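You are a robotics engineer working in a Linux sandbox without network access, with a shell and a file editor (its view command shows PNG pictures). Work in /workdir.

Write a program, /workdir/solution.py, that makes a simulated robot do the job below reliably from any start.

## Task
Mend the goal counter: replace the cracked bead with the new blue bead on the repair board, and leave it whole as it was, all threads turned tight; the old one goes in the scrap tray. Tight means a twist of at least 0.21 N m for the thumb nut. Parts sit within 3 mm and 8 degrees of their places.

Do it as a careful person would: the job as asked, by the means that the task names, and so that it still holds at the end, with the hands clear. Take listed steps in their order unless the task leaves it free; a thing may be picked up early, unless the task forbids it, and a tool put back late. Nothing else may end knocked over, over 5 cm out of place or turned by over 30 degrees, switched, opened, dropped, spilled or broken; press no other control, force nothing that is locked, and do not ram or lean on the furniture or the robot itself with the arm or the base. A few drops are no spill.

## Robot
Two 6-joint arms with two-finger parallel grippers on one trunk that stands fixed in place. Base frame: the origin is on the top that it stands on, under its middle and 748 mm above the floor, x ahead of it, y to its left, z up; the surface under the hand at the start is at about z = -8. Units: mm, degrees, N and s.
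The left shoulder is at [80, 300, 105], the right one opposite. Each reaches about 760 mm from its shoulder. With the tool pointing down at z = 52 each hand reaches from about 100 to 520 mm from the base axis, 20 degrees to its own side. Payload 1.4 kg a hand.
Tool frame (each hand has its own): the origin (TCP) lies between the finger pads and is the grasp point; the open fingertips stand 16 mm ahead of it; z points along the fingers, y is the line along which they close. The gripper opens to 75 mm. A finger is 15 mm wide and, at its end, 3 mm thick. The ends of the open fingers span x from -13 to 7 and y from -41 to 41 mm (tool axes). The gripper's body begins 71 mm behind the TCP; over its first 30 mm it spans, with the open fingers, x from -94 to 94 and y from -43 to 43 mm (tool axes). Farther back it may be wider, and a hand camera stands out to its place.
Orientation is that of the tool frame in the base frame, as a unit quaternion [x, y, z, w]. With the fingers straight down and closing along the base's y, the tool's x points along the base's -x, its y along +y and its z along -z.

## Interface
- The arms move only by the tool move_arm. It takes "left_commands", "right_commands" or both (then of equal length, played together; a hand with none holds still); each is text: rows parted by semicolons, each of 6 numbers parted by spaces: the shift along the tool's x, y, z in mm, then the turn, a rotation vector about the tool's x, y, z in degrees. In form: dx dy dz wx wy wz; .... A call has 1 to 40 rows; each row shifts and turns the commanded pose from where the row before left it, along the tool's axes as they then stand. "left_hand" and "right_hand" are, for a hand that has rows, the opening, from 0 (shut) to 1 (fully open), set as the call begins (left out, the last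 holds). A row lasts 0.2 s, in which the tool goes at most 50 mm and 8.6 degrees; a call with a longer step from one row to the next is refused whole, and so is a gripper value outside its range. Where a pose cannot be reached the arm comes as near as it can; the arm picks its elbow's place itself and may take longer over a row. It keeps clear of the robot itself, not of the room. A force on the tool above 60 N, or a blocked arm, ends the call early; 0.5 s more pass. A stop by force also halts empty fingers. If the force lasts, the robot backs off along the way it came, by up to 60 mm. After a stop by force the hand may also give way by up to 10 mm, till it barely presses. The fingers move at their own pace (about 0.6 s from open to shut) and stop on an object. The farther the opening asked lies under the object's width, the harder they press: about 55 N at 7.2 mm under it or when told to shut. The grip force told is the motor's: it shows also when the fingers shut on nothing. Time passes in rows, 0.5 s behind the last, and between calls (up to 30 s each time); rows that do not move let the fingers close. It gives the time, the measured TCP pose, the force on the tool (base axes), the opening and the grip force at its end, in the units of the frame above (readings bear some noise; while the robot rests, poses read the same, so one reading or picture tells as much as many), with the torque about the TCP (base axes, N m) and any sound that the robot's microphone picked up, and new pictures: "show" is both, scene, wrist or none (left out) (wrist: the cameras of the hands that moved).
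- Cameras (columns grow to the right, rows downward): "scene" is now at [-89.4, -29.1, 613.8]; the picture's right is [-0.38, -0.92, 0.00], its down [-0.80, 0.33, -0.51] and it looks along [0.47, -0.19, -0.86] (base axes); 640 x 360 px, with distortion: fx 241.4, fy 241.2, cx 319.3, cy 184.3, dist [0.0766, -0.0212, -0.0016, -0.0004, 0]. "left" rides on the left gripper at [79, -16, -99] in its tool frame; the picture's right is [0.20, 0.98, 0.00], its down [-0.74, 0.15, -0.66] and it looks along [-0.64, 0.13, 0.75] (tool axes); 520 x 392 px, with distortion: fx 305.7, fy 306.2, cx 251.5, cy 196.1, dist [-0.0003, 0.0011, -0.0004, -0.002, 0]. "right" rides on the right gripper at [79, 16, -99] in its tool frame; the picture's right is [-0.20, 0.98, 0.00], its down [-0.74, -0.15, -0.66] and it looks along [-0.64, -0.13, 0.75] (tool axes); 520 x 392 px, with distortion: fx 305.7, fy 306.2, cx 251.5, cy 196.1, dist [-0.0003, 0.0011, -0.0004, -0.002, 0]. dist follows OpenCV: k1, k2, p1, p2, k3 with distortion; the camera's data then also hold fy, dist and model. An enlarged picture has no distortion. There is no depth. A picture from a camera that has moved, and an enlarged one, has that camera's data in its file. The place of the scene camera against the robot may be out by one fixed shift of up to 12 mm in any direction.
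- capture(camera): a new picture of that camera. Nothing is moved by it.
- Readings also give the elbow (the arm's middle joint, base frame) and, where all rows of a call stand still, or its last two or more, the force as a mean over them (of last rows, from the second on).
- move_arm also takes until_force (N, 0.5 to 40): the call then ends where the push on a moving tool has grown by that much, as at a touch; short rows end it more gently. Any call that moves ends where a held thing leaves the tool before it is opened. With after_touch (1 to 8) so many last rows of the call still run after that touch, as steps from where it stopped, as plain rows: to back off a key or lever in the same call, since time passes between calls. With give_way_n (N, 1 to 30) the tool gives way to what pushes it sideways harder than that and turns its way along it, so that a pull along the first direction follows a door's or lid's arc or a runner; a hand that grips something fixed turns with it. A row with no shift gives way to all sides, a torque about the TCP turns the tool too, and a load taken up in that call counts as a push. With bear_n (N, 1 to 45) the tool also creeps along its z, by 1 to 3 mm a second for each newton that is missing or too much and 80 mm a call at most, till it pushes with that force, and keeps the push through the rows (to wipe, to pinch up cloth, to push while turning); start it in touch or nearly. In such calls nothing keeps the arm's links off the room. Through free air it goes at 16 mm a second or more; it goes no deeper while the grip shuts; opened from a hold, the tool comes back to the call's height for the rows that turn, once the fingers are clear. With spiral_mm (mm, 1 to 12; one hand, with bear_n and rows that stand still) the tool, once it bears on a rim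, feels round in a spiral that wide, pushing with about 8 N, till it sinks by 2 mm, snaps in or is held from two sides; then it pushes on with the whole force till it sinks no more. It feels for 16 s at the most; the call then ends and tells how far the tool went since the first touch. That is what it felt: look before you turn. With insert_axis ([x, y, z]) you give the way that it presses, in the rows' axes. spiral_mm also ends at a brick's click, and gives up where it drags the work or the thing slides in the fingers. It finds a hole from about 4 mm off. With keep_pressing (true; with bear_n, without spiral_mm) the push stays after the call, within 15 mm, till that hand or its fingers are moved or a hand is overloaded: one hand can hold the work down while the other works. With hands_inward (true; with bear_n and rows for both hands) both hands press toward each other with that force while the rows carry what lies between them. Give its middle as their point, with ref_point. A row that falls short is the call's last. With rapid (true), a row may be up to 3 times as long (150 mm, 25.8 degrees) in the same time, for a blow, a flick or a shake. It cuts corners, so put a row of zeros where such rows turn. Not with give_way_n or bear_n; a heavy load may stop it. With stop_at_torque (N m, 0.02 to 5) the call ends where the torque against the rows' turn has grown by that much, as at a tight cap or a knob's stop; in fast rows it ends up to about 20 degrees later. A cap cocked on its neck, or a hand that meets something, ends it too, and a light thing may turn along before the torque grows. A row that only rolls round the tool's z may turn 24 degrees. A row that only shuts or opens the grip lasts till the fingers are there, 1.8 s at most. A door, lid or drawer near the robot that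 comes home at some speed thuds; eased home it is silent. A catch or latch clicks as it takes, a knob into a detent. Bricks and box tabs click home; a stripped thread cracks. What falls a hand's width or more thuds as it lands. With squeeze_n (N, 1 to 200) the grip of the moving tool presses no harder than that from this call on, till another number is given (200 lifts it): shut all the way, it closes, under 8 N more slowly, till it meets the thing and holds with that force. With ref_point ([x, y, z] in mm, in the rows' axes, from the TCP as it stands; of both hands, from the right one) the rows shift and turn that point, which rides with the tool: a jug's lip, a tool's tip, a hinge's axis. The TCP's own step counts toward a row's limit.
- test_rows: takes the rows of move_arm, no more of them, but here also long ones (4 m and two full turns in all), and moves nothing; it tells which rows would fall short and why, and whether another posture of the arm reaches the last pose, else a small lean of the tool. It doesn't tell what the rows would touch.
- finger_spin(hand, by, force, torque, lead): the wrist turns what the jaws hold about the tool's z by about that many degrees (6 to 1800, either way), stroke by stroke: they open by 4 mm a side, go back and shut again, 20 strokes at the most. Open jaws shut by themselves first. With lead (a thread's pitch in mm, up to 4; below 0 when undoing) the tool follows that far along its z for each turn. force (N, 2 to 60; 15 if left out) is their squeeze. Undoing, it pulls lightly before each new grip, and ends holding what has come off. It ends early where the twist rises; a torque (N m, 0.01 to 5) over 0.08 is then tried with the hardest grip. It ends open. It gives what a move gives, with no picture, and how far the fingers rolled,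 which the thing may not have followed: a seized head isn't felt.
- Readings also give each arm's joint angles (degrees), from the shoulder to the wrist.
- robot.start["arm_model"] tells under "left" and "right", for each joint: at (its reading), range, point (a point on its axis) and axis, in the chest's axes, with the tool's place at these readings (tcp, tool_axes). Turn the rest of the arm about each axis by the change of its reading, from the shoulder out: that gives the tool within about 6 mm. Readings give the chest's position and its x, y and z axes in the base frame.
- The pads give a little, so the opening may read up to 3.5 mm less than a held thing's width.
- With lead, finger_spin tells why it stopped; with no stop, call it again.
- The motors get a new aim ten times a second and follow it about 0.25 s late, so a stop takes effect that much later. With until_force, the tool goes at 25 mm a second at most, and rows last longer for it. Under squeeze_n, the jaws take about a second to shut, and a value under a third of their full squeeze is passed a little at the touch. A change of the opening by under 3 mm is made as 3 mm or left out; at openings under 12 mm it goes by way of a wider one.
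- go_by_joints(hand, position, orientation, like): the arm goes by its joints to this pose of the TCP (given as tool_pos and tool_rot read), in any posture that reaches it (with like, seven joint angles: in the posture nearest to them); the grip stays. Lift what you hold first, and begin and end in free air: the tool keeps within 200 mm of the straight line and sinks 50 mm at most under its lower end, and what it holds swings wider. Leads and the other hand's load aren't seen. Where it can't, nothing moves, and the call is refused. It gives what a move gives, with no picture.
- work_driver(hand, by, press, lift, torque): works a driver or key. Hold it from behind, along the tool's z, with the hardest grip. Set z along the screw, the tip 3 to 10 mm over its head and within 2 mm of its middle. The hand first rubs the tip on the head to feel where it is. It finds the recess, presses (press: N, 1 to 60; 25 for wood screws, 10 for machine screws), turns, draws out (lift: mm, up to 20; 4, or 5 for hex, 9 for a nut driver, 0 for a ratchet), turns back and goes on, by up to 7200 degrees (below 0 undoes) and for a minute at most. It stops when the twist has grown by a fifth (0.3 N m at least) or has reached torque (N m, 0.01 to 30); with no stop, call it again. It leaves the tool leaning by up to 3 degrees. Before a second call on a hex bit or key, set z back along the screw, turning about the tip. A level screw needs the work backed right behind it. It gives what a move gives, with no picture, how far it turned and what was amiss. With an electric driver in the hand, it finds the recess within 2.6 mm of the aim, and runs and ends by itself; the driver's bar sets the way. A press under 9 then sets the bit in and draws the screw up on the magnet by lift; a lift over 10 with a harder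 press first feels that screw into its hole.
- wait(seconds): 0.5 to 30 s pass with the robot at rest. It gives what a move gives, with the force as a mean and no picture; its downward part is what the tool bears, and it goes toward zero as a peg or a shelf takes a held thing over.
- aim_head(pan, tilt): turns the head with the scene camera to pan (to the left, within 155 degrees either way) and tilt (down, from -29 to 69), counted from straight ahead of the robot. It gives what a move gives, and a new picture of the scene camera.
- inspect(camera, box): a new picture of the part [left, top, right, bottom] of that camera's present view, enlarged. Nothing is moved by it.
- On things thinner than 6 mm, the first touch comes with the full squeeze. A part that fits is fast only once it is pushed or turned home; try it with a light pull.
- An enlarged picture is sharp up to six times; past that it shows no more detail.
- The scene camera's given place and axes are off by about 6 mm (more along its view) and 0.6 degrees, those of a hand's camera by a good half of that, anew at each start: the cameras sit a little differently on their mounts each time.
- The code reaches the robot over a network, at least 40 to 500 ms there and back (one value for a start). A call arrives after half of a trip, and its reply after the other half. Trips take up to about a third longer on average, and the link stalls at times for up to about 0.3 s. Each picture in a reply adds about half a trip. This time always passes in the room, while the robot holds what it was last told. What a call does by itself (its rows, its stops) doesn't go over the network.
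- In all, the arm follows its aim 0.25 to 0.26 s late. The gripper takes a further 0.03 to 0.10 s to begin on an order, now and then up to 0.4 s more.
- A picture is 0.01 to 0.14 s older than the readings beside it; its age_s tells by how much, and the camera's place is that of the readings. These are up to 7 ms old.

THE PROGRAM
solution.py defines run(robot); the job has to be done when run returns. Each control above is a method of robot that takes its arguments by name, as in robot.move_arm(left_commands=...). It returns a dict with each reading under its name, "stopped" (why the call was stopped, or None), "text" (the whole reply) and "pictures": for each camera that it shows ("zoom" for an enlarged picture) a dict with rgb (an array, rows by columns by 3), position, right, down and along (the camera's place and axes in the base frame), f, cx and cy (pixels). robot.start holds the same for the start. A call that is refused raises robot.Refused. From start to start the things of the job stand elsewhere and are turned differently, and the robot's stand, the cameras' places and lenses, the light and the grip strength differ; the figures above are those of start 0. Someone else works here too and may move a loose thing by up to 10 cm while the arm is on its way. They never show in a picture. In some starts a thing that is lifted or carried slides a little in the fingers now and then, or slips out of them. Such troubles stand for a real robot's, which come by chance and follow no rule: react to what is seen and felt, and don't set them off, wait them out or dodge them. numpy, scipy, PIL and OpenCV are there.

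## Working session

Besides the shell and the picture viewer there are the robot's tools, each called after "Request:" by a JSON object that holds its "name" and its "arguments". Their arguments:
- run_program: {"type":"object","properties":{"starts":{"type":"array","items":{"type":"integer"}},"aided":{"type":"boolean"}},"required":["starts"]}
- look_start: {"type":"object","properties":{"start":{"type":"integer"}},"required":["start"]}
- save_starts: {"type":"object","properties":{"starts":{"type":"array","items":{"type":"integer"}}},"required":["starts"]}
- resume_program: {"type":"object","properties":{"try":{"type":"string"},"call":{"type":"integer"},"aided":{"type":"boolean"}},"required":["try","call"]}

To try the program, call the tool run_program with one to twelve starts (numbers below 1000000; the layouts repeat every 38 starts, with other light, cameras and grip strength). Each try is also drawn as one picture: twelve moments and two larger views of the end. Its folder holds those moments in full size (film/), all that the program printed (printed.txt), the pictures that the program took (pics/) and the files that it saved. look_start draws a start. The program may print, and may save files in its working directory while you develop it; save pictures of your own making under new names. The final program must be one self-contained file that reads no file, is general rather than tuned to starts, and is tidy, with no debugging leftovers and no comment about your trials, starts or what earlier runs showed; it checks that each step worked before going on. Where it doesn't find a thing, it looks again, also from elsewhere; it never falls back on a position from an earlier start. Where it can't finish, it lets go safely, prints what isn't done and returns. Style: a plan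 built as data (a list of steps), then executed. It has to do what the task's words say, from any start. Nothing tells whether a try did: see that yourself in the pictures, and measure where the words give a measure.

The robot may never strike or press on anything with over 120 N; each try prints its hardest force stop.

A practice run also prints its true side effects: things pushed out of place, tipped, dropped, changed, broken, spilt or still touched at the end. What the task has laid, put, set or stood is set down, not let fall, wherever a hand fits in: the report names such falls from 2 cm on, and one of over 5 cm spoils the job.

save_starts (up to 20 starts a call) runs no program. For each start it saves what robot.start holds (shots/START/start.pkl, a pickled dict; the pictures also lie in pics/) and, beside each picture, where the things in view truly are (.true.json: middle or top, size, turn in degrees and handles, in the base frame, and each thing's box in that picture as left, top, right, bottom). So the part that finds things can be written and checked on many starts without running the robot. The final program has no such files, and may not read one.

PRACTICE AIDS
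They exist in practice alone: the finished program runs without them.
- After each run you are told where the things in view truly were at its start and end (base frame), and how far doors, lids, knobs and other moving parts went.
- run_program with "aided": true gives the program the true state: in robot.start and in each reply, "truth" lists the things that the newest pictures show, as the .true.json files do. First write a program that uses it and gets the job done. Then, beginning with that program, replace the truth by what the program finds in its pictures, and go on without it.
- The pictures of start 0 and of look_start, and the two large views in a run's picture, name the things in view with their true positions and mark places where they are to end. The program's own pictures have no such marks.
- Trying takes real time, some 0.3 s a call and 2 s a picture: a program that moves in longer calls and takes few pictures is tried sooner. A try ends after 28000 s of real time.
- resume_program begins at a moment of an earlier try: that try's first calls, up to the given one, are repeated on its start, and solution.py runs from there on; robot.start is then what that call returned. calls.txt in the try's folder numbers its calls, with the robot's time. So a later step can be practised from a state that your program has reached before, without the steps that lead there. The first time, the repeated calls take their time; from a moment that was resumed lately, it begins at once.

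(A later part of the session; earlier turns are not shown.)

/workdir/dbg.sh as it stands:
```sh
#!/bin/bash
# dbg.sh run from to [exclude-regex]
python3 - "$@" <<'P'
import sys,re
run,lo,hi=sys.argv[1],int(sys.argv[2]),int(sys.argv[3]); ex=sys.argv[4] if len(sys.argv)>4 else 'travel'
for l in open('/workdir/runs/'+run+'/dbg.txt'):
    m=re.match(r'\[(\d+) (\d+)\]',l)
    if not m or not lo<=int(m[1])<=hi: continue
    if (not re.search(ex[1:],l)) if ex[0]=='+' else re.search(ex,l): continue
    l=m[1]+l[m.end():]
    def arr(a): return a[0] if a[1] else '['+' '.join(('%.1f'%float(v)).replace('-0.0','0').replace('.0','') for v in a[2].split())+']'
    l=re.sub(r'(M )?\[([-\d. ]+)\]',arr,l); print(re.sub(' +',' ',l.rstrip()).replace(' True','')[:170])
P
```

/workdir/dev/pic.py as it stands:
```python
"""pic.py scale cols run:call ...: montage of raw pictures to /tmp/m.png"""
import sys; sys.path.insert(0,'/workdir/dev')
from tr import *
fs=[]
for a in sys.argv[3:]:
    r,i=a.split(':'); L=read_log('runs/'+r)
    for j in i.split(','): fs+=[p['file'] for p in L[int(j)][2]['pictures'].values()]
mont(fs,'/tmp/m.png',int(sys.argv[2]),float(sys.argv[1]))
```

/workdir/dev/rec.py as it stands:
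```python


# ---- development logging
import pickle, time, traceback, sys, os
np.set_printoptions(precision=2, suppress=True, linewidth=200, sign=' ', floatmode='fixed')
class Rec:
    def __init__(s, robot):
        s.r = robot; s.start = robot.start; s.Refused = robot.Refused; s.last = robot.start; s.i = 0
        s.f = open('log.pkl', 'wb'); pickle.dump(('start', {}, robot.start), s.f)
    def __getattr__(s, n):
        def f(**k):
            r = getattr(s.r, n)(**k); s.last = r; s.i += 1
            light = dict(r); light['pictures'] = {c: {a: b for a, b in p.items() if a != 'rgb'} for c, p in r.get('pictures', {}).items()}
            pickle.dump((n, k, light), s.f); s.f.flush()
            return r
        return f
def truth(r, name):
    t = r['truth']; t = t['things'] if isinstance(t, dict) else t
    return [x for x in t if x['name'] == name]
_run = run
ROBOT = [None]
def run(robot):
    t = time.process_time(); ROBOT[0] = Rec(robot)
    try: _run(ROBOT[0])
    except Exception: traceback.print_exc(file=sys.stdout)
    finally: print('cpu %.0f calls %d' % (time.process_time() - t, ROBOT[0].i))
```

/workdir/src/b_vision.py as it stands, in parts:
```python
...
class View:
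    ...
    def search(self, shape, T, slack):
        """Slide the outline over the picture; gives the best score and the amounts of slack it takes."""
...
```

Request:
{"name": "run_program", "arguments": {"starts": [541,544,546,547,549,551,552,554,563,536,548,562], "aided": true}}

```text
start 541: the program ran to its end; ended at 1125 s after 699 calls; force stops 0; side effects: none; picture: runs/029_start541/film.png
truly, at the start (base frame, mm): blue bead middle [333.0, 325.0, 42.0], turned -89.0 degrees; blue bead middle [333.0, 325.0, 57.0], turned -89.0 degrees; blue bead middle [333.0, 326.0, 86.0], turned -89.0 degrees; white bead middle [333.0, 326.0, 100.0], turned -89.0 degrees; rubber bumper middle [333.0, 326.0, 112.0], turned -89.0 degrees; end bracket middle [342.0, 325.0, 146.0], turned -92.0 degrees; thumb nut middle [332.0, 326.0, 160.0], turned -92.0 degrees; cracked bead middle [333.0, 325.0, 71.0], turned -89.0 degrees; scrap top [295.0, 171.0, 7.0], turned -92.0 degrees; counter frame middle [341.0, 325.0, 85.0], turned -92.0 degrees; repair board middle [333.0, 326.0, 9.0], turned -92.0 degrees; linen napkin middle [333.0, -196.0, 10.0], its own corners [[356.0, -182.0, -6.0], [369.0, -280.0, -4.0], [389.0, -276.0, 14.0], [351.0, -63.0, -6.0]], 28% lying open; guest tray leaflet middle [580.0, -234.0, 126.0], turned -92.0 degrees; scrap tray middle [295.0, 171.0, 13.0], turned -92.0 degrees; goal counter leaflet middle [602.0, 315.0, 126.0], turned -92.0 degrees
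truly, at the end (base frame, mm): rubber bumper middle [333.0, 326.0, 30.0], turned -90.0 degrees; blue bead middle [333.0, 326.0, 42.0], turned -90.0 degrees; blue bead middle [333.0, 326.0, 57.0], turned -90.0 degrees; blue bead middle [332.0, 326.0, 71.0], turned -102.0 degrees; blue bead middle [332.0, 326.0, 86.0], turned -83.0 degrees; white bead middle [332.0, 326.0, 100.0], turned -108.0 degrees; rubber bumper middle [332.0, 326.0, 112.0], turned -48.0 degrees; end bracket middle [342.0, 325.0, 146.0], turned -91.0 degrees; thumb nut middle [333.0, 326.0, 160.0], turned 17.0 degrees; cracked bead middle [299.0, 170.0, 14.0], turned -118.0 degrees; scrap top [295.0, 171.0, 7.0], turned -92.0 degrees; counter frame middle [341.0, 326.0, 85.0], turned -93.0 degrees; repair board middle [333.0, 326.0, 9.0], turned -92.0 degrees; linen napkin middle [333.0, -196.0, 10.0], its own corners [[356.0, -182.0, -6.0], [369.0, -280.0, -4.0], [389.0, -276.0, 14.0], [351.0, -63.0, -6.0]], 28% lying open; scrap tray middle [295.0, 171.0, 13.0], turned -92.0 degrees; guest tray leaflet middle [580.0, -234.0, 126.0], turned -92.0 degrees
Trying to take off the bumper: it slipped out of the fingers.
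Trying to take off the blue bead: the blue bead is not where it was.
Trying to take off the blue bead: the blue bead is nowhere to be seen.
Trying to put on the blue bead: it slipped out of the fingers.
Trying to put on the bumper: it slipped out of the fingers.
Trying to run the thumb nut down: it slipped out of the fingers.
The counter is mended.
cpu 46 calls 699

start 544: the program ran to its end; ended at 1049 s after 639 calls; force stops 0; side effects: none; picture: runs/029_start544/film.png
truly, at the start (base frame, mm): blue bead middle [287.0, -164.0, 40.0], turned -92.0 degrees; blue bead middle [287.0, -164.0, 54.0], turned -92.0 degrees; blue bead middle [267.0, -47.0, 7.0], turned -176.0 degrees; blue bead middle [287.0, -164.0, 84.0], turned -92.0 degrees; white bead middle [287.0, -164.0, 98.0], turned -92.0 degrees; rubber bumper middle [287.0, -164.0, 110.0], turned -92.0 degrees; end bracket middle [297.0, -165.0, 144.0], turned -92.0 degrees; thumb nut middle [287.0, -164.0, 158.0], turned -92.0 degrees; cracked bead middle [287.0, -164.0, 69.0], turned -92.0 degrees; scrap top [250.0, -320.0, 4.0], turned -92.0 degrees; counter frame middle [296.0, -165.0, 83.0], turned -92.0 degrees; scrap tray middle [250.0, -320.0, 11.0], turned -92.0 degrees; goal counter leaflet middle [560.0, -177.0, 123.0], turned -93.0 degrees; repair board middle [287.0, -164.0, 6.0], turned -92.0 degrees; blue shorts middle [238.0, 433.0, 17.0], its own corners (two of the hem, then the upper outer ends) [[162.0, 464.0, -8.0], [339.0, 466.0, -8.0], [227.0, 429.0, 11.0], [218.0, 459.0, 18.0]], the middle of its top edge [168.0, 476.0, 15.0], 21% lying open; linen napkin middle [290.0, -686.0, 7.0], its own corners [[312.0, -672.0, -9.0], [325.0, -770.0, -7.0],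 [346.0, -766.0, 11.0], [307.0, -554.0, -9.0]], 28% lying open
truly, at the end (base frame, mm): rubber bumper middle [287.0, -164.0, 28.0], turned -93.0 degrees; blue bead middle [287.0, -164.0, 40.0], turned -93.0 degrees; blue bead middle [287.0, -164.0, 54.0], turned -93.0 degrees; blue bead middle [287.0, -164.0, 69.0], turned 172.0 degrees; blue bead middle [287.0, -164.0, 84.0], turned -93.0 degrees; white bead middle [287.0, -164.0, 98.0], turned -92.0 degrees; rubber bumper middle [287.0, -164.0, 110.0], turned -92.0 degrees; end bracket middle [297.0, -165.0, 144.0], turned -92.0 degrees; thumb nut middle [287.0, -164.0, 158.0], turned -118.0 degrees; cracked bead middle [254.0, -323.0, 11.0], turned -136.0 degrees; scrap top [250.0, -320.0, 4.0], turned -92.0 degrees; counter frame middle [295.0, -164.0, 83.0], turned -93.0 degrees; scrap tray middle [250.0, -320.0, 11.0], turned -92.0 degrees; blue shorts middle [238.0, 433.0, 17.0], its own corners (two of the hem, then the upper outer ends) [[162.0, 464.0, -8.0], [339.0, 466.0, -8.0], [227.0, 429.0, 11.0], [218.0, 459.0, 18.0]], the middle of its top edge [168.0, 476.0, 15.0], 21% lying open; repair board middle [287.0, -164.0, 6.0], turned -92.0 degrees; goal counter leaflet middle [560.0, -177.0, 123.0], turned -93.0 degrees
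The counter is mended.
cpu 31 calls 639

start 546: the program ran to its end; ended at 923 s after 413 calls; force stops 0; side effects: none; picture: runs/029_start546/film.png
truly, at the start (base frame, mm): blue bead middle [343.0, 181.0, 44.0], turned -93.0 degrees; blue bead middle [343.0, 181.0, 58.0], turned -93.0 degrees; blue bead middle [219.0, 294.0, 15.0], turned -21.0 degrees; blue bead middle [343.0, 181.0, 85.0], turned -93.0 degrees; white bead middle [343.0, 181.0, 98.0], turned -93.0 degrees; rubber bumper middle [343.0, 181.0, 109.0], turned -93.0 degrees; end bracket middle [353.0, 181.0, 139.0], turned -93.0 degrees; thumb nut middle [343.0, 181.0, 152.0], turned -93.0 degrees; cracked bead middle [343.0, 181.0, 71.0], turned -93.0 degrees; scrap top [308.0, 39.0, 12.0], turned -93.0 degrees; linen napkin middle [342.0, -340.0, 16.0], its own corners [[364.0, -327.0, 0.0], [376.0, -425.0, 3.0], [397.0, -421.0, 21.0], [360.0, -208.0, 0.0]], 28% lying open; counter frame middle [351.0, 181.0, 84.0], turned -93.0 degrees; repair board middle [343.0, 181.0, 14.0], turned -93.0 degrees; guest tray leaflet middle [588.0, -380.0, 132.0], turned -93.0 degrees; goal counter leaflet middle [608.0, 240.0, 132.0], turned -94.0 degrees; scrap tray middle [308.0, 39.0, 19.0], turned -93.0 degrees
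truly, at the end (base frame, mm): rubber bumper middle [344.0, 181.0, 34.0], turned -94.0 degrees; blue bead middle [344.0, 181.0, 44.0], turned -94.0 degrees; blue bead middle [344.0, 181.0, 58.0], turned -94.0 degrees; blue bead middle [343.0, 181.0, 71.0], turned -61.0 degrees; blue bead middle [343.0, 182.0, 85.0], turned -79.0 degrees; white bead middle [343.0, 181.0, 98.0], turned -93.0 degrees; rubber bumper middle [343.0, 181.0, 109.0], turned -94.0 degrees; end bracket middle [353.0, 181.0, 139.0], turned -92.0 degrees; thumb nut middle [344.0, 181.0, 152.0], turned -55.0 degrees; cracked bead middle [313.0, 39.0, 19.0], turned -96.0 degrees; scrap top [309.0, 39.0, 12.0], turned -93.0 degrees; counter frame middle [351.0, 181.0, 84.0], turned -94.0 degrees; linen napkin middle [342.0, -340.0, 16.0], its own corners [[364.0, -327.0, 0.0], [376.0, -425.0, 3.0], [397.0, -421.0, 21.0], [360.0, -208.0, 0.0]], 28% lying open; repair board middle [344.0, 181.0, 14.0], turned -93.0 degrees; guest tray leaflet middle [588.0, -380.0, 132.0], turned -93.0 degrees; goal counter leaflet middle [608.0, 240.0, 132.0], turned -94.0 degrees
Trying to put on the blue bead: the blue bead is not where it was.
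The counter is mended.
cpu 24 calls 413

start 547: the program ran to its end; ended at 1069 s after 563 calls; force stops 0; side effects: none; picture: runs/029_start547/film.png
truly, at the start (base frame, mm): rubber bumper middle [348.0, 351.0, 35.0], turned -91.0 degrees; blue bead middle [348.0, 351.0, 47.0], turned -91.0 degrees; blue bead middle [348.0, 351.0, 62.0], turned -91.0 degrees; blue bead middle [348.0, 351.0, 92.0], turned -91.0 degrees; white bead middle [348.0, 351.0, 107.0], turned -91.0 degrees; rubber bumper middle [348.0, 351.0, 120.0], turned -91.0 degrees; end bracket middle [358.0, 351.0, 154.0], turned -91.0 degrees; thumb nut middle [348.0, 351.0, 168.0], turned -91.0 degrees; cracked bead middle [348.0, 351.0, 77.0], turned -91.0 degrees; scrap top [345.0, 242.0, 11.0], turned 175.0 degrees; counter frame middle [357.0, 351.0, 92.0], turned -91.0 degrees; scrap tray middle [345.0, 242.0, 17.0], turned 175.0 degrees; repair board middle [348.0, 351.0, 13.0], turned -91.0 degrees; linen napkin middle [359.0, -171.0, 14.0], its own corners [[381.0, -157.0, -2.0], [396.0, -255.0, 0.0], [416.0, -249.0, 18.0], [374.0, -38.0, -2.0]], 28% lying open; goal counter leaflet middle [621.0, 329.0, 130.0], turned -91.0 degrees; guest tray leaflet middle [606.0, -204.0, 130.0], turned -91.0 degrees
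truly, at the end (base frame, mm): rubber bumper middle [348.0, 351.0, 35.0], turned -92.0 degrees; blue bead middle [348.0, 351.0, 47.0], turned -92.0 degrees; blue bead middle [348.0, 351.0, 62.0], turned -92.0 degrees; blue bead middle [348.0, 351.0, 77.0], turned -80.0 degrees; blue bead middle [348.0, 351.0, 92.0], turned -90.0 degrees; white bead middle [348.0, 351.0, 107.0], turned -95.0 degrees; rubber bumper middle [347.0, 351.0, 120.0], turned -92.0 degrees; end bracket middle [358.0, 351.0, 154.0], turned -90.0 degrees; thumb nut middle [348.0, 351.0, 168.0], turned 73.0 degrees; cracked bead middle [348.0, 244.0, 18.0], turned -100.0 degrees; scrap top [346.0, 242.0, 11.0], turned 175.0 degrees; counter frame middle [357.0, 351.0, 92.0], turned -92.0 degrees; scrap tray middle [346.0, 242.0, 17.0], turned 175.0 degrees; repair board middle [348.0, 351.0, 13.0], turned -91.0 degrees; linen napkin middle [359.0, -171.0, 14.0], its own corners [[381.0, -157.0, -2.0], [396.0, -255.0, 0.0], [416.0, -249.0, 18.0], [374.0, -38.0, -2.0]], 28% lying open; guest tray leaflet middle [606.0, -204.0, 130.0], turned -91.0 degrees
The counter is mended.
cpu 24 calls 563

start 549: the program ran to its end; ended at 1067 s after 571 calls; force stops 0; side effects: none; picture: runs/029_start549/film.png
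truly, at the start (base frame, mm): rubber bumper middle [352.0, 345.0, 30.0], turned -96.0 degrees; blue bead middle [352.0, 345.0, 41.0], turned -96.0 degrees; blue bead middle [352.0, 345.0, 54.0], turned -96.0 degrees; blue bead middle [339.0, 435.0, 12.0], turned 171.0 degrees; blue bead middle [352.0, 345.0, 81.0], turned -96.0 degrees; white bead middle [352.0, 345.0, 94.0], turned -96.0 degrees; rubber bumper middle [352.0, 345.0, 105.0], turned -96.0 degrees; end bracket middle [361.0, 344.0, 135.0], turned -96.0 degrees; thumb nut middle [352.0, 345.0, 148.0], turned -96.0 degrees; cracked bead middle [352.0, 345.0, 68.0], turned -96.0 degrees; counter frame middle [360.0, 344.0, 80.0], turned -96.0 degrees; repair board middle [352.0, 345.0, 11.0], turned -96.0 degrees; linen napkin middle [321.0, -176.0, 13.0], its own corners [[344.0, -164.0, -3.0], [351.0, -262.0, 0.0], [372.0, -259.0, 18.0], [347.0, -45.0, -3.0]], 28% lying open; guest tray leaflet middle [565.0, -229.0, 129.0], turned -96.0 degrees; goal counter leaflet middle [624.0, 297.0, 129.0], turned -95.0 degrees; scrap tray middle [217.0, 385.0, 16.0], turned -98.0 degrees
truly, at the end (base frame, mm): rubber bumper middle [352.0, 345.0, 30.0], turned -97.0 degrees; blue bead middle [352.0, 345.0, 41.0], turned -97.0 degrees; blue bead middle [352.0, 346.0, 54.0], turned -97.0 degrees; blue bead middle [353.0, 345.0, 68.0], turned 149.0 degrees; blue bead middle [352.0, 345.0, 81.0], turned -97.0 degrees; white bead middle [352.0, 345.0, 94.0], turned -97.0 degrees; rubber bumper middle [352.0, 345.0, 105.0], turned -98.0 degrees; end bracket middle [362.0, 344.0, 135.0], turned -95.0 degrees; thumb nut middle [352.0, 345.0, 148.0], turned 55.0 degrees; cracked bead middle [222.0, 390.0, 16.0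], turned -3.0 degrees; scrap top [218.0, 385.0, 9.0], turned -99.0 degrees; counter frame middle [360.0, 344.0, 80.0], turned -97.0 degrees; repair board middle [352.0, 345.0, 11.0], turned -96.0 degrees; scrap tray middle [218.0, 385.0, 16.0], turned -99.0 degrees; linen napkin middle [321.0, -176.0, 13.0], its own corners [[344.0, -164.0, -3.0], [351.0, -262.0, 0.0], [372.0, -259.0, 18.0], [347.0, -45.0, -3.0]], 28% lying open; guest tray leaflet middle [565.0, -229.0, 129.0], turned -96.0 degrees
The counter is mended.
cpu 25 calls 571

start 551: the program ran to its end; ended at 1094 s after 558 calls; force stops 0; side effects: none; picture: runs/029_start551/film.png
truly, at the start (base frame, mm): blue bead middle [315.0, 352.0, 41.0], turned -89.0 degrees; blue bead middle [315.0, 352.0, 54.0], turned -89.0 degrees; blue bead middle [315.0, 352.0, 81.0], turned -89.0 degrees; white bead middle [315.0, 352.0, 94.0], turned -89.0 degrees; rubber bumper middle [315.0, 352.0, 105.0], turned -89.0 degrees; end bracket middle [324.0, 352.0, 136.0], turned -89.0 degrees; thumb nut middle [315.0, 352.0, 148.0], turned -89.0 degrees; cracked bead middle [315.0, 352.0, 68.0], turned -89.0 degrees; scrap top [288.0, 209.0, 9.0], turned -89.0 degrees; counter frame middle [322.0, 352.0, 80.0], turned -89.0 degrees; repair board middle [315.0, 352.0, 11.0], turned -89.0 degrees; scrap tray middle [288.0, 209.0, 16.0], turned -89.0 degrees; linen napkin middle [344.0, -169.0, 13.0], its own corners [[365.0, -154.0, -3.0], [384.0, -252.0, 0.0], [404.0, -246.0, 18.0], [355.0, -36.0, -3.0]], 28% lying open; goal counter leaflet middle [582.0, 358.0, 129.0], turned -88.0 degrees; guest tray leaflet middle [592.0, -194.0, 129.0], turned -89.0 degrees
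truly, at the end (base frame, mm): rubber bumper middle [315.0, 352.0, 30.0], turned -90.0 degrees; blue bead middle [315.0, 352.0, 41.0], turned -90.0 degrees; blue bead middle [315.0, 352.0, 54.0], turned -90.0 degrees; blue bead middle [315.0, 352.0, 68.0], turned -104.0 degrees; blue bead middle [315.0, 352.0, 81.0], turned -90.0 degrees; white bead middle [315.0, 352.0, 94.0], turned -90.0 degrees; rubber bumper middle [315.0, 352.0, 105.0], turned -90.0 degrees; end bracket middle [324.0, 352.0, 136.0], turned -89.0 degrees; thumb nut middle [315.0, 352.0, 148.0], turned 145.0 degrees; cracked bead middle [293.0, 207.0, 16.0], turned -90.0 degrees; scrap top [289.0, 209.0, 9.0], turned -89.0 degrees; counter frame middle [323.0, 352.0, 80.0], turned -90.0 degrees; repair board middle [315.0, 352.0, 11.0], turned -89.0 degrees; scrap tray middle [289.0, 209.0, 16.0], turned -89.0 degrees; linen napkin middle [344.0, -169.0, 13.0], its own corners [[365.0, -154.0, -3.0], [384.0, -252.0, 0.0], [404.0, -246.0, 18.0], [355.0, -36.0, -3.0]], 28% lying open; goal counter leaflet middle [582.0, 358.0, 129.0], turned -88.0 degrees
The counter is mended.
cpu 24 calls 558

start 552: the program ran to its end; ended at 1194 s after 574 calls; force stops 0; side effects: none; picture: runs/029_start552/film.png
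truly, at the start (base frame, mm): rubber bumper middle [329.0, 347.0, 31.0], turned -93.0 degrees; blue bead middle [329.0, 347.0, 43.0], turned -93.0 degrees; blue bead middle [329.0, 347.0, 57.0], turned -93.0 degrees; blue bead middle [213.0, 526.0, 11.0], turned -50.0 degrees; blue bead middle [329.0, 347.0, 86.0], turned -93.0 degrees; white bead middle [329.0, 347.0, 101.0], turned -93.0 degrees; rubber bumper middle [329.0, 347.0, 113.0], turned -93.0 degrees; end bracket middle [339.0, 347.0, 146.0], turned -93.0 degrees; thumb nut middle [329.0, 347.0, 160.0], turned -93.0 degrees; cracked bead middle [329.0, 347.0, 72.0], turned -93.0 degrees; counter frame middle [338.0, 347.0, 86.0], turned -93.0 degrees; repair board middle [329.0, 347.0, 9.0], turned -93.0 degrees; linen napkin middle [325.0, -174.0, 11.0], its own corners [[348.0, -161.0, -6.0], [360.0, -259.0, -3.0], [381.0, -255.0, 15.0], [345.0, -42.0, -6.0]], 28% lying open; guest tray leaflet middle [572.0, -215.0, 127.0], turned -93.0 degrees; goal counter leaflet middle [603.0, 339.0, 127.0], turned -93.0 degrees; scrap tray middle [231.0, 388.0, 14.0], turned -110.0 degrees
truly, at the end (base frame, mm): rubber bumper middle [329.0, 348.0, 31.0], turned -94.0 degrees; blue bead middle [329.0, 348.0, 43.0], turned -94.0 degrees; blue bead middle [329.0, 348.0, 57.0], turned -94.0 degrees; blue bead middle [329.0, 348.0, 72.0], turned -9.0 degrees; blue bead middle [329.0, 348.0, 86.0], turned -93.0 degrees; white bead middle [329.0, 348.0, 101.0], turned -94.0 degrees; rubber bumper middle [329.0, 348.0, 113.0], turned -103.0 degrees; end bracket middle [339.0, 347.0, 146.0], turned -94.0 degrees; thumb nut middle [329.0, 348.0, 160.0], turned -111.0 degrees; cracked bead middle [234.0, 390.0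, 14.0], turned -21.0 degrees; scrap top [231.0, 389.0, 7.0], turned -110.0 degrees; counter frame middle [337.0, 347.0, 86.0], turned -94.0 degrees; repair board middle [329.0, 348.0, 9.0], turned -93.0 degrees; linen napkin middle [325.0, -174.0, 11.0], its own corners [[348.0, -161.0, -6.0], [360.0, -259.0, -3.0], [381.0, -255.0, 15.0], [345.0, -42.0, -6.0]], 28% lying open; scrap tray middle [231.0, 389.0, 14.0], turned -110.0 degrees; guest tray leaflet middle [572.0, -215.0, 127.0], turned -93.0 degrees
Trying to put on the new bead: the new bead is not where it was.
The counter is mended.
cpu 28 calls 574

start 554: the program ran to its end; ended at 1213 s after 572 calls; force stops 0; side effects: none; picture: runs/029_start554/film.png
truly, at the start (base frame, mm): blue bead middle [328.0, 346.0, 40.0], turned -92.0 degrees; blue bead middle [328.0, 346.0, 55.0], turned -92.0 degrees; blue bead middle [340.0, 284.0, 8.0], turned -157.0 degrees; blue bead middle [328.0, 346.0, 84.0], turned -92.0 degrees; white bead middle [328.0, 346.0, 99.0], turned -92.0 degrees; rubber bumper middle [328.0, 346.0, 111.0], turned -92.0 degrees; end bracket middle [338.0, 346.0, 144.0], turned -92.0 degrees; thumb nut middle [328.0, 346.0, 158.0], turned -92.0 degrees; cracked bead middle [328.0, 346.0, 69.0], turned -92.0 degrees; scrap top [234.0, 347.0, 4.0], turned 98.0 degrees; counter frame middle [336.0, 346.0, 83.0], turned -92.0 degrees; repair board middle [328.0, 346.0, 6.0], turned -92.0 degrees; linen napkin middle [335.0, -175.0, 8.0], its own corners [[357.0, -161.0, -8.0], [371.0, -259.0, -6.0], [392.0, -255.0, 12.0], [351.0, -43.0, -8.0]], 28% lying open; guest tray leaflet middle [581.0, -211.0, 124.0], turned -92.0 degrees; goal counter leaflet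 middle [597.0, 339.0, 124.0], turned -92.0 degrees; scrap tray middle [234.0, 347.0, 11.0], turned 98.0 degrees
truly, at the end (base frame, mm): rubber bumper middle [329.0, 346.0, 28.0], turned -93.0 degrees; blue bead middle [329.0, 346.0, 40.0], turned -93.0 degrees; blue bead middle [329.0, 346.0, 55.0], turned -93.0 degrees; blue bead middle [329.0, 346.0, 69.0], turned 114.0 degrees; blue bead middle [329.0, 346.0, 84.0], turned -73.0 degrees; white bead middle [329.0, 346.0, 99.0], turned -92.0 degrees; rubber bumper middle [329.0, 346.0, 111.0], turned -115.0 degrees; end bracket middle [339.0, 346.0, 144.0], turned -90.0 degrees; thumb nut middle [329.0, 346.0, 158.0], turned -136.0 degrees; cracked bead middle [242.0, 347.0, 12.0], turned -36.0 degrees; scrap top [235.0, 347.0, 4.0], turned 98.0 degrees; counter frame middle [337.0, 346.0, 83.0], turned -92.0 degrees; repair board middle [329.0, 346.0, 6.0], turned -91.0 degrees; scrap tray middle [235.0, 347.0, 11.0], turned 98.0 degrees; linen napkin middle [335.0, -175.0, 8.0], its own corners [[357.0, -161.0, -8.0], [371.0, -259.0, -6.0], [392.0, -255.0, 12.0], [351.0, -43.0, -8.0]], 28% lying open; guest tray leaflet middle [581.0, -211.0, 124.0], turned -92.0 degrees
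The counter is mended.
cpu 24 calls 572

start 563: the program ran to its end; ended at 1090 s after 418 calls; force stops 0; side effects: none; picture: runs/029_start563/film.png
truly, at the start (base frame, mm): rubber bumper middle [365.0, 262.0, 35.0], turned -93.0 degrees; blue bead middle [365.0, 262.0, 47.0], turned -93.0 degrees; blue bead middle [365.0, 262.0, 62.0], turned -93.0 degrees; blue bead middle [368.0, 198.0, 15.0], turned -45.0 degrees; blue bead middle [365.0, 262.0, 91.0], turned -94.0 degrees; white bead middle [365.0, 262.0, 106.0], turned -94.0 degrees; rubber bumper middle [365.0, 262.0, 118.0], turned -94.0 degrees; end bracket middle [375.0, 262.0, 151.0], turned -93.0 degrees; thumb nut middle [365.0, 262.0, 166.0], turned -93.0 degrees; cracked bead middle [365.0, 262.0, 77.0], turned -94.0 degrees; scrap top [326.0, 107.0, 11.0], turned -93.0 degrees; linen napkin middle [360.0, -259.0, 14.0], its own corners [[382.0, -246.0, -2.0], [394.0, -344.0, 1.0], [415.0, -340.0, 19.0], [379.0, -127.0, -2.0]], 28% lying open; counter frame middle [373.0, 262.0, 90.0], turned -93.0 degrees; repair board middle [365.0, 263.0, 13.0], turned -93.0 degrees; guest tray leaflet middle [606.0, -300.0, 130.0], turned -93.0 degrees; scrap tray middle [326.0, 107.0, 18.0], turned -93.0 degrees
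truly, at the end (base frame, mm): rubber bumper middle [365.0, 263.0, 35.0], turned -94.0 degrees; blue bead middle [365.0, 263.0, 47.0], turned -94.0 degrees; blue bead middle [365.0, 263.0, 62.0], turned -94.0 degrees; blue bead middle [365.0, 263.0, 76.0], turned -120.0 degrees; blue bead middle [365.0, 263.0, 91.0], turned -94.0 degrees; white bead middle [365.0, 263.0, 106.0], turned -87.0 degrees; rubber bumper middle [365.0, 263.0, 118.0], turned -95.0 degrees; end bracket middle [375.0, 262.0, 151.0], turned -92.0 degrees; thumb nut middle [365.0, 263.0, 166.0], turned 3.0 degrees; cracked bead middle [330.0, 108.0, 19.0], turned -127.0 degrees; scrap top [326.0, 107.0, 11.0], turned -93.0 degrees; counter frame middle [373.0, 262.0, 90.0], turned -94.0 degrees; linen napkin middle [360.0, -259.0, 14.0], its own corners [[382.0, -246.0, -2.0], [394.0, -344.0, 1.0], [415.0, -340.0, 19.0], [379.0, -127.0, -2.0]], 28% lying open; repair board middle [365.0, 263.0, 13.0], turned -93.0 degrees; scrap tray middle [326.0, 107.0, 18.0], turned -93.0 degrees; guest tray leaflet middle [606.0, -300.0, 130.0], turned -93.0 degrees
The counter is mended.
cpu 24 calls 418

start 536: the program ran to its end; ended at 1006 s after 490 calls; force stops 0; side effects: none; picture: runs/029_start536/film.png
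truly, at the start (base frame, mm): blue bead middle [301.0, 293.0, 10.0], turned -57.0 degrees; blue bead middle [344.0, 190.0, 78.0], turned -91.0 degrees; white bead middle [344.0, 190.0, 91.0], turned -91.0 degrees; end bracket middle [353.0, 190.0, 132.0], turned -91.0 degrees; thumb nut middle [344.0, 190.0, 144.0], turned -91.0 degrees; cracked bead middle [344.0, 190.0, 65.0], turned -91.0 degrees; scrap top [314.0, 49.0, 7.0], turned -91.0 degrees; linen napkin middle [357.0, -332.0, 11.0], its own corners [[379.0, -318.0, -5.0], [394.0, -416.0, -2.0], [415.0, -410.0, 16.0], [372.0, -199.0, -5.0]], 28% lying open; counter frame middle [352.0, 190.0, 77.0], turned -91.0 degrees; repair board middle [344.0, 190.0, 8.0], turned -91.0 degrees; guest tray leaflet middle [605.0, -364.0, 127.0], turned -91.0 degrees; goal counter leaflet middle [607.0, 199.0, 127.0], turned -92.0 degrees; scrap tray middle [314.0, 49.0, 13.0], turned -91.0 degrees
truly, at the end (base frame, mm): rubber bumper middle [345.0, 190.0, 28.0], turned -92.0 degrees; blue bead middle [345.0, 190.0, 39.0], turned -92.0 degrees; blue bead middle [345.0, 190.0, 52.0], turned -92.0 degrees; blue bead middle [344.0, 190.0, 65.0], turned -69.0 degrees; blue bead middle [345.0, 190.0, 78.0], turned -91.0 degrees; white bead middle [345.0, 190.0, 91.0], turned -91.0 degrees; rubber bumper middle [345.0, 190.0, 102.0], turned -90.0 degrees; end bracket middle [354.0, 189.0, 132.0], turned -91.0 degrees; thumb nut middle [345.0, 190.0, 144.0], turned -16.0 degrees; cracked bead middle [314.0, 45.0, 14.0], turned -133.0 degrees; scrap top [314.0, 49.0, 7.0], turned -91.0 degrees; counter frame middle [352.0, 190.0, 77.0], turned -92.0 degrees; linen napkin middle [357.0, -332.0, 11.0], its own corners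 [[379.0, -318.0, -5.0], [394.0, -416.0, -2.0], [415.0, -410.0, 16.0], [372.0, -199.0, -5.0]], 28% lying open; repair board middle [345.0, 190.0, 8.0], turned -91.0 degrees; guest tray leaflet middle [605.0, -364.0, 127.0], turned -91.0 degrees; goal counter leaflet middle [607.0, 199.0, 127.0], turned -92.0 degrees
The counter is mended.
cpu 29 calls 490

start 548: the program ran to its end; ended at 1119 s after 603 calls; force stops 0; side effects: none; picture: runs/029_start548/film.png
truly, at the start (base frame, mm): blue bead middle [321.0, -206.0, 43.0], turned -42.0 degrees; blue bead middle [321.0, -206.0, 58.0], turned -42.0 degrees; blue bead middle [159.0, -227.0, 11.0], turned 174.0 degrees; blue bead middle [321.0, -206.0, 87.0], turned -40.0 degrees; white bead middle [321.0, -206.0, 102.0], turned -40.0 degrees; rubber bumper middle [320.0, -206.0, 114.0], turned -40.0 degrees; end bracket middle [327.0, -199.0, 147.0], turned -46.0 degrees; thumb nut middle [320.0, -206.0, 161.0], turned -46.0 degrees; cracked bead middle [321.0, -206.0, 73.0], turned -40.0 degrees; scrap top [406.0, -339.0, 8.0], turned -46.0 degrees; scrap tray middle [406.0, -339.0, 15.0], turned -46.0 degrees; counter frame middle [326.0, -200.0, 86.0], turned -46.0 degrees; repair board middle [320.0, -206.0, 10.0], turned -46.0 degrees; goal counter leaflet middle [515.0, -18.0, 127.0], turned -46.0 degrees; linen napkin middle [697.0, -566.0, 11.0], its own corners [[703.0, -541.0, -5.0], [783.0, -600.0, -2.0], [794.0, -581.0, 16.0], [614.0, -462.0, -5.0]], 28% lying open
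truly, at the end (base frame, mm): rubber bumper middle [321.0, -206.0, 32.0], turned -43.0 degrees; blue bead middle [321.0, -206.0, 43.0], turned -43.0 degrees; blue bead middle [321.0, -206.0, 58.0], turned -43.0 degrees; blue bead middle [320.0, -205.0, 72.0], turned 96.0 degrees; blue bead middle [320.0, -206.0, 87.0], turned -39.0 degrees; white bead middle [321.0, -206.0, 102.0], turned -39.0 degrees; rubber bumper middle [321.0, -205.0, 113.0], turned -33.0 degrees; end bracket middle [328.0, -198.0, 146.0], turned -45.0 degrees; thumb nut middle [320.0, -205.0, 161.0], turned 25.0 degrees; cracked bead middle [410.0, -338.0, 15.0], turned -93.0 degrees; scrap top [409.0, -340.0, 8.0], turned -46.0 degrees; counter frame middle [327.0, -200.0, 86.0], turned -47.0 degrees; scrap tray middle [409.0, -340.0, 15.0], turned -46.0 degrees; repair board middle [321.0, -205.0, 10.0], turned -46.0 degrees; goal counter leaflet middle [515.0, -18.0, 127.0], turned -46.0 degrees
Trying to put on the bumper: the bumper doesn't go on.
The counter is mended.
cpu 24 calls 603

start 562: the program ran to its end; ended at 1000 s after 593 calls; force stops 0; side effects: none; picture: runs/029_start562/film.png
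truly, at the start (base frame, mm): blue bead middle [308.0, 196.0, 40.0], turned -89.0 degrees; blue bead middle [308.0, 196.0, 54.0], turned -89.0 degrees; blue bead middle [320.0, 329.0, 10.0], turned 102.0 degrees; blue bead middle [308.0, 196.0, 81.0], turned -89.0 degrees; white bead middle [308.0, 196.0, 95.0], turned -89.0 degrees; rubber bumper middle [308.0, 196.0, 106.0], turned -89.0 degrees; end bracket middle [317.0, 196.0, 137.0], turned -89.0 degrees; thumb nut middle [308.0, 196.0, 150.0], turned -89.0 degrees; cracked bead middle [308.0, 196.0, 67.0], turned -89.0 degrees; scrap top [281.0, 49.0, 7.0], turned -89.0 degrees; linen napkin middle [338.0, -325.0, 11.0], its own corners [[359.0, -310.0, -5.0], [378.0, -407.0, -3.0], [398.0, -402.0, 15.0], [348.0, -192.0, -5.0]], 28% lying open; counter frame middle [316.0, 196.0, 80.0], turned -89.0 degrees; repair board middle [308.0, 196.0, 9.0], turned -89.0 degrees; guest tray leaflet middle [586.0, -349.0, 127.0], turned -89.0 degrees; goal counter leaflet middle [574.0, 168.0, 127.0], turned -87.0 degrees; scrap tray middle [281.0, 49.0, 13.0], turned -89.0 degrees
truly, at the end (base frame, mm): rubber bumper middle [308.0, 196.0, 29.0], turned -90.0 degrees; blue bead middle [308.0, 196.0, 40.0], turned -90.0 degrees; blue bead middle [308.0, 196.0, 54.0], turned -90.0 degrees; blue bead middle [308.0, 196.0, 67.0], turned 84.0 degrees; blue bead middle [308.0, 196.0, 81.0], turned -108.0 degrees; white bead middle [308.0, 196.0, 95.0], turned -89.0 degrees; rubber bumper middle [308.0, 196.0, 106.0], turned -90.0 degrees; end bracket middle [318.0, 196.0, 137.0], turned -88.0 degrees; thumb nut middle [308.0, 196.0, 150.0], turned -95.0 degrees; cracked bead middle [284.0, 49.0, 14.0], turned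 -136.0 degrees; scrap top [281.0, 49.0, 7.0], turned -89.0 degrees; linen napkin middle [338.0, -325.0, 11.0], its own corners [[359.0, -310.0, -5.0], [378.0, -407.0, -3.0], [398.0, -402.0, 15.0], [348.0, -192.0, -5.0]], 28% lying open; counter frame middle [316.0, 196.0, 80.0], turned -90.0 degrees; repair board middle [308.0, 196.0, 9.0], turned -89.0 degrees; guest tray leaflet middle [586.0, -349.0, 127.0], turned -89.0 degrees; goal counter leaflet middle [574.0, 168.0, 127.0], turned -87.0 degrees
Trying to take off the end bracket: it slipped out of the fingers.
Trying to put on the blue bead: it slipped out of the fingers.
The counter is mended.
cpu 33 calls 593
```

```bash
cd /workdir && cp -r src src_029 && cat dev/tr.py; for d in runs/029_*; do r=${d#runs/}; n=$(wc -l < $d/calls.txt); echo "$r | $(python3 dev/tr.py $r $((n-6)) $n 'thumb nut' 'end bracket' | tail -2 | tr '\n' ' ') | $(grep twist $d/dbg.txt | tail -4 | awk '{printf "%s ",$4}') | $(grep -c 'tip[19]' $d/dbg.txt)"; done; grep -n '!!\|heard\|spot .*True\|tip[19]' runs/029_start541/dbg.txt | cut -c1-140
```

```text
"""tr.py run first last name...: true poses in the (true, first) board frame"""
import glob,sys
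for f in sorted(glob.glob('/workdir/src/*.py'))+['/workdir/dev/tools.py']: exec(compile(open(f).read(),f,'exec'))
def things(r):
    t=r.get('truth',[]); return t['things'] if isinstance(t,dict) else t
def true_board(L):
    b=[x for r in L for x in things(r[2]) if x['name']=='repair board'][0]; s=(b['size'][0]+b['size'][1])/760
    return pose(turn([0,0,b['yaw']]),b['centre'][:2]+[b['foot_top_z'][0]+9*s]),b['yaw']
if __name__=='__main__':
    L=read_log('runs/'+sys.argv[1]); B,yaw=true_board(L); last={}
    for i in range(int(sys.argv[2]),min(len(L),int(sys.argv[3])+1)):
        for n in sys.argv[4:]:
            s=' '.join('%s y%d t%d'%(apply(inv(B),x['centre']).round().astype(int).tolist(),wrap(x['yaw']-yaw),x['tilt']) for x in things(L[i][2]) if n in x['name'])
            if s and s!=last.get(n): print(i,n,s); last[n]=s
029_start536 | 484 thumb nut [0, 1, 141] y75 t0 484 end bracket [1, 10, 129] y0 t0  | 0.284 0.358 0.367 0.473  | 0
029_start541 | 693 thumb nut [0, 0, 157] y109 t0 693 end bracket [1, 9, 143] y1 t0  | 0.239 0.373 0.537  | 0
029_start544 | 633 thumb nut [0, 0, 158] y-26 t0 633 end bracket [1, 10, 144] y0 t0  | 0.245 0.365 0.442 0.490  | 0
029_start546 | 407 thumb nut [0, 1, 143] y38 t0 407 end bracket [-1, 10, 130] y1 t0  | 0.252 0.369 0.384 0.483  | 0
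029_start547 | 557 thumb nut [0, 0, 161] y164 t0 557 end bracket [0, 10, 147] y1 t0  | 0.377 0.464  | 0
029_start548 | 597 thumb nut [-1, 1, 157] y71 t0 597 end bracket [0, 11, 142] y1 t0  | 0.269 0.341 0.433 0.497  | 0
029_start549 | 565 thumb nut [0, 0, 142] y151 t0 565 end bracket [0, 10, 129] y1 t0  | 0.348 0.417 0.453 0.540  | 0
029_start551 | 552 thumb nut [0, 0, 142] y-126 t0 552 end bracket [0, 9, 130] y0 t0  | 0.422 0.375 0.163 0.308  | 0
029_start552 | 568 thumb nut [-1, 0, 157] y-18 t0 568 end bracket [-1, 10, 143] y-1 t0  | 0.346 0.258 0.418 0.489  | 0
029_start554 | 566 thumb nut [0, 1, 158] y-44 t0 566 end bracket [0, 11, 144] y2 t0  | 0.289 0.261 0.447 0.548  | 0
029_start562 | 587 thumb nut [0, 0, 147] y-6 t0 587 end bracket [0, 10, 134] y1 t0  | 0.244 0.317 0.324 0.471  | 0
029_start563 | 412 thumb nut [0, 0, 159] y96 t0 412 end bracket [0, 10, 144] y1 t0  | 0.269 0.337 0.480  | 0
34:[47 51]   spot new bead True tip0 [-115.33   21.34   -0.07   -0.02   -0.01    0.00]
124:[213 384]   ## heard: thud | stopped in row 13 (left hand): the held thing left the tool; the commanded pose is now the measured one
126:[214 384] !! travel it slipped out of the fingers
132:[220 393]   spot bumper True tip0 [-197.77 -113.14   -0.01    0.00   -0.00   -0.00]
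188:[280 480] !! see_lying the blue bead is not where it was
230:[338 534] !! pick_up the blue bead is nowhere to be seen
236:[344 539]   spot blue bead True tip0 [-138.50 -111.36   -0.07   -0.04   -0.01    0.00]
304:[422 651] !! travel it slipped out of the fingers
311:[428 658]   spot blue bead True tip0 [-147.78  -97.81   -0.08   -0.03   -0.02    0.00]
360:[482 741] !! glide it slipped out of the fingers
367:[489 750]   spot bumper True tip0 [-203.09 -114.40    0.01    0.01   -0.00   -0.00]
420:[555 851] !! travel it slipped out of the fingers
428:[561 861]   spot thumb nut True tip0 [-149.11  -15.44    0.02    0.02    0.01    0.00]
```

View /workdir/runs/029_start541/film.png

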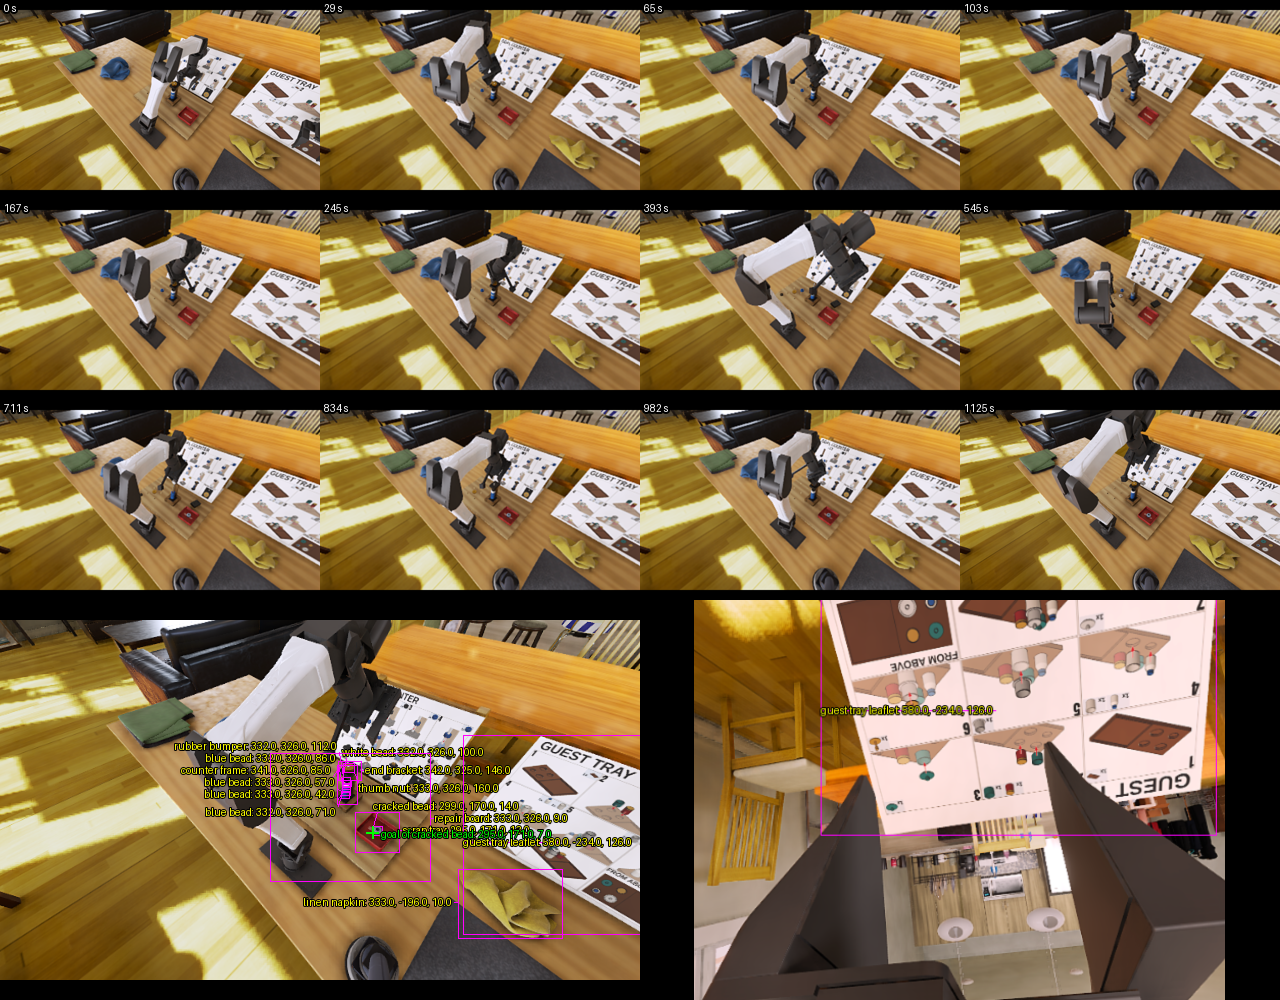

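```bash
cd /workdir && ./dbg.sh 029_start541 272 281 'trim' | cut -c1-150; python3 dev/tr.py 029_start541 274 281 'blue bead' | cut -c1-200; grep twist runs/029_start551/dbg.txt | cut -c1-140;  python3 dev/tr.py 029_start551 520 552 'thumb nut' 'counter frame' 'repair board' | tail -22; python3 dev/pic.py 1 2 029_start541:280
```

```text
275 travel [-130.7 -116.9 47.7] y158 t32 miss [1.1 -0.5 -0.8] w 25.90
276 held blue bead q0.25/100 d [-0.2 -0.2 -0.2 0.2 0 0] at [-134.1 -115.3 29.1 0.1 0.1 67.9]
276 locate q0.28/127 d [0.6 0.1 -0.3] s1.041 [-128.9 -117.3 46.6] y158 t32
277 glide [-130.8 -116.6 14.9] y158 t32 miss [-1.8 2.6 2.8] F [0.3 -1.1 3.8] w 25.90
279 glide [-132.5 -114.2 47] y158 t32 miss [0.7 -0.6 -1.7] F [-0.1 -0.2 -1.2] w 39.00
280 locate q0.28/120 d [0.2 -0.2 0.1] s1.041 [-131.6 -114.9 45.4] y158 t32
280 spot blue bead False tip0
280 !! see_lying the blue bead is not where it was
281 grip 25 w 5.90 f 0.00
281 == regroup
274 blue bead [1, 0, 39] y3 t0 [1, 0, 54] y4 t0 [-115, 21, 7] y18 t0 [-132, -114, 36] y72 t0
275 blue bead [1, 0, 39] y3 t0 [1, 0, 54] y4 t0 [-115, 21, 7] y18 t0 [-134, -115, 36] y73 t0
277 blue bead [1, 0, 39] y3 t0 [1, 0, 54] y4 t0 [-115, 21, 7] y18 t0 [-138, -112, 7] y73 t1
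278 blue bead [1, 0, 39] y3 t0 [1, 0, 54] y4 t0 [-115, 21, 7] y18 t0 [-138, -112, 7] y73 t0
[532 1061]   twist 0.197 yaw 134.6 w 27.20 f 57.00 F [ 1.80 -1.40  5.80] M [ 0.08  0.15  0.18]
[535 1064]   twist 0.261 yaw 129.0 w 27.40 f 57.00 F [ 0.40 -0.30  4.80] M [ 0.12  0.03  0.24]
[538 1068]   twist 0.313 yaw 123.4 w 27.40 f 57.00 F [ 0.10 -2.30  5.30] M [ 0.07  0.06  0.29]
[541 1072]   twist 0.422 yaw 118.0 w 27.40 f 57.30 F [ 1.00 -2.40  5.50] M [ 0.08  0.05  0.38]
[544 1075]   twist 0.375 yaw 112.0 w 27.20 f 56.90 F [ 0.70 -0.90  5.30] M [ 0.03  0.04  0.37]
[547 1079]   twist 0.163 yaw 104.8 w 27.00 f 57.30 F [ 0.60 -1.00  4.40] M [-0.03 -0.01  0.14]
[550 1082]   twist 0.308 yaw 99.7 w 26.60 f 57.20 F [ 0.00 -0.50  0.70] M [ 0.03 -0.10  0.31]
536 thumb nut [-1, 0, 142] y-117 t0
536 counter frame [-1, 8, 75] y-1 t0
537 thumb nut [-1, 0, 142] y-118 t0
537 counter frame [-1, 8, 74] y-1 t0
539 thumb nut [-2, 0, 143] y-122 t1
539 counter frame [-1, 8, 75] y-1 t1
540 thumb nut [-1, 0, 142] y-123 t1
540 counter frame [-1, 8, 75] y-2 t0
541 thumb nut [-1, 0, 142] y-123 t0
541 counter frame [-1, 8, 75] y-1 t0
542 thumb nut [-1, 0, 142] y-125 t0
542 counter frame [-1, 8, 74] y-2 t0
543 thumb nut [-1, 0, 142] y-126 t0
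543 counter frame [0, 8, 74] y-2 t0
545 thumb nut [0, 0, 142] y-126 t0
546 counter frame [0, 8, 74] y-1 t0
548 thumb nut [-1, 0, 142] y-126 t0
548 counter frame [0, 7, 74] y-2 t0
549 thumb nut [0, -1, 142] y-126 t0
549 counter frame [0, 7, 75] y-1 t0
551 thumb nut [0, 0, 142] y-126 t0
551 counter frame [0, 8, 74] y-1 t0
```

View /tmp/m.png

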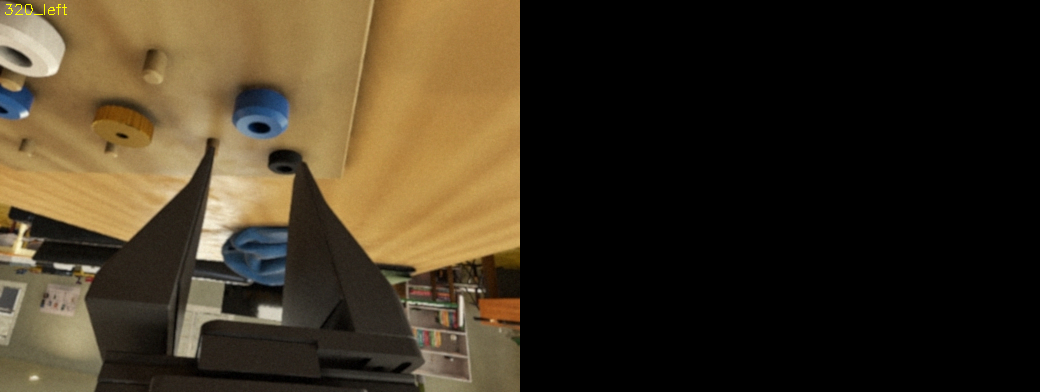

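```bash
cd /workdir && cat dev/replay.py; grep -h " lying " runs/029_*/dbg.txt runs/026_*/dbg.txt runs/025_*/dbg.txt | python3 -c "
import sys,re,collections,numpy as np
D=collections.defaultdict(list)
for l in sys.stdin:
    m=re.search(r'lying (.*?) (tip\d+ )?q([\d.]+)/',l); D[m[1]].append(float(m[3]))
for k,v in D.items(): print(k,len(v),np.percentile(v,[0,3,10,50]))"
```

```text
"""replay.py run first last [new]: replays a run, drawing the fits of calls first..last into /tmp/ov"""
import sys,glob,os,shutil
rdir=sys.argv[1].rstrip('/'); lo,hi=int(sys.argv[2]),int(sys.argv[3])
files=sorted(glob.glob('/workdir/src/*.py'))+['/workdir/dev/rec.py','/workdir/dev/hooks.py'] if 'new' in sys.argv else [rdir+'/solution.py']
for f in files+['/workdir/dev/tools.py']: exec(compile(open(f).read(),f,'exec'))
shutil.rmtree('/tmp/ov',ignore_errors=True); os.makedirs('/tmp/ov')
IM={}
def _draw(view,shape,fit):
    i=ROBOT[0].i
    if i>hi: raise EndOfLog
    if i<lo: return
    im,n=IM.get(i,(None,0)); col=[(0,255,0),(0,0,255),(255,0,255),(0,255,255),(255,255,0)][n%5]
    im=draw(view,shape,fit.T,2,im,col); cv2.putText(im,'%d q%.2f/%d'%(i,fit.quality,fit.count),(4,22+22*n),0,.7,col,2)
    IM.clear(); IM[i]=(im,n+1); cv2.imwrite('/tmp/ov/%03d.png'%i,im)
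DRAW[0]=_draw; DBG[0]=open('/tmp/ov/dbg.txt','w'); ROBOT[0]=Replay(rdir)
if __name__=='__main__':
    try: _run(ROBOT[0])
    except EndOfLog as e: print('end',e)
    print(' '.join(sorted(x[:-4] for x in os.listdir('/tmp/ov') if x.endswith('png'))))
thumb nut 73 [0.26   0.3232 0.374  0.47  ]
end bracket 73 [0.26   0.3232 0.35   0.41  ]
bumper 76 [0.26  0.28  0.295 0.35 ]
white bead 69 [0.41   0.4504 0.47   0.54  ]
blue bead 74 [0.35 0.41 0.42 0.5 ]
cracked bead 35 [0.34  0.35  0.358 0.45 ]
new bead 40 [0.33 0.36 0.37 0.46]
```

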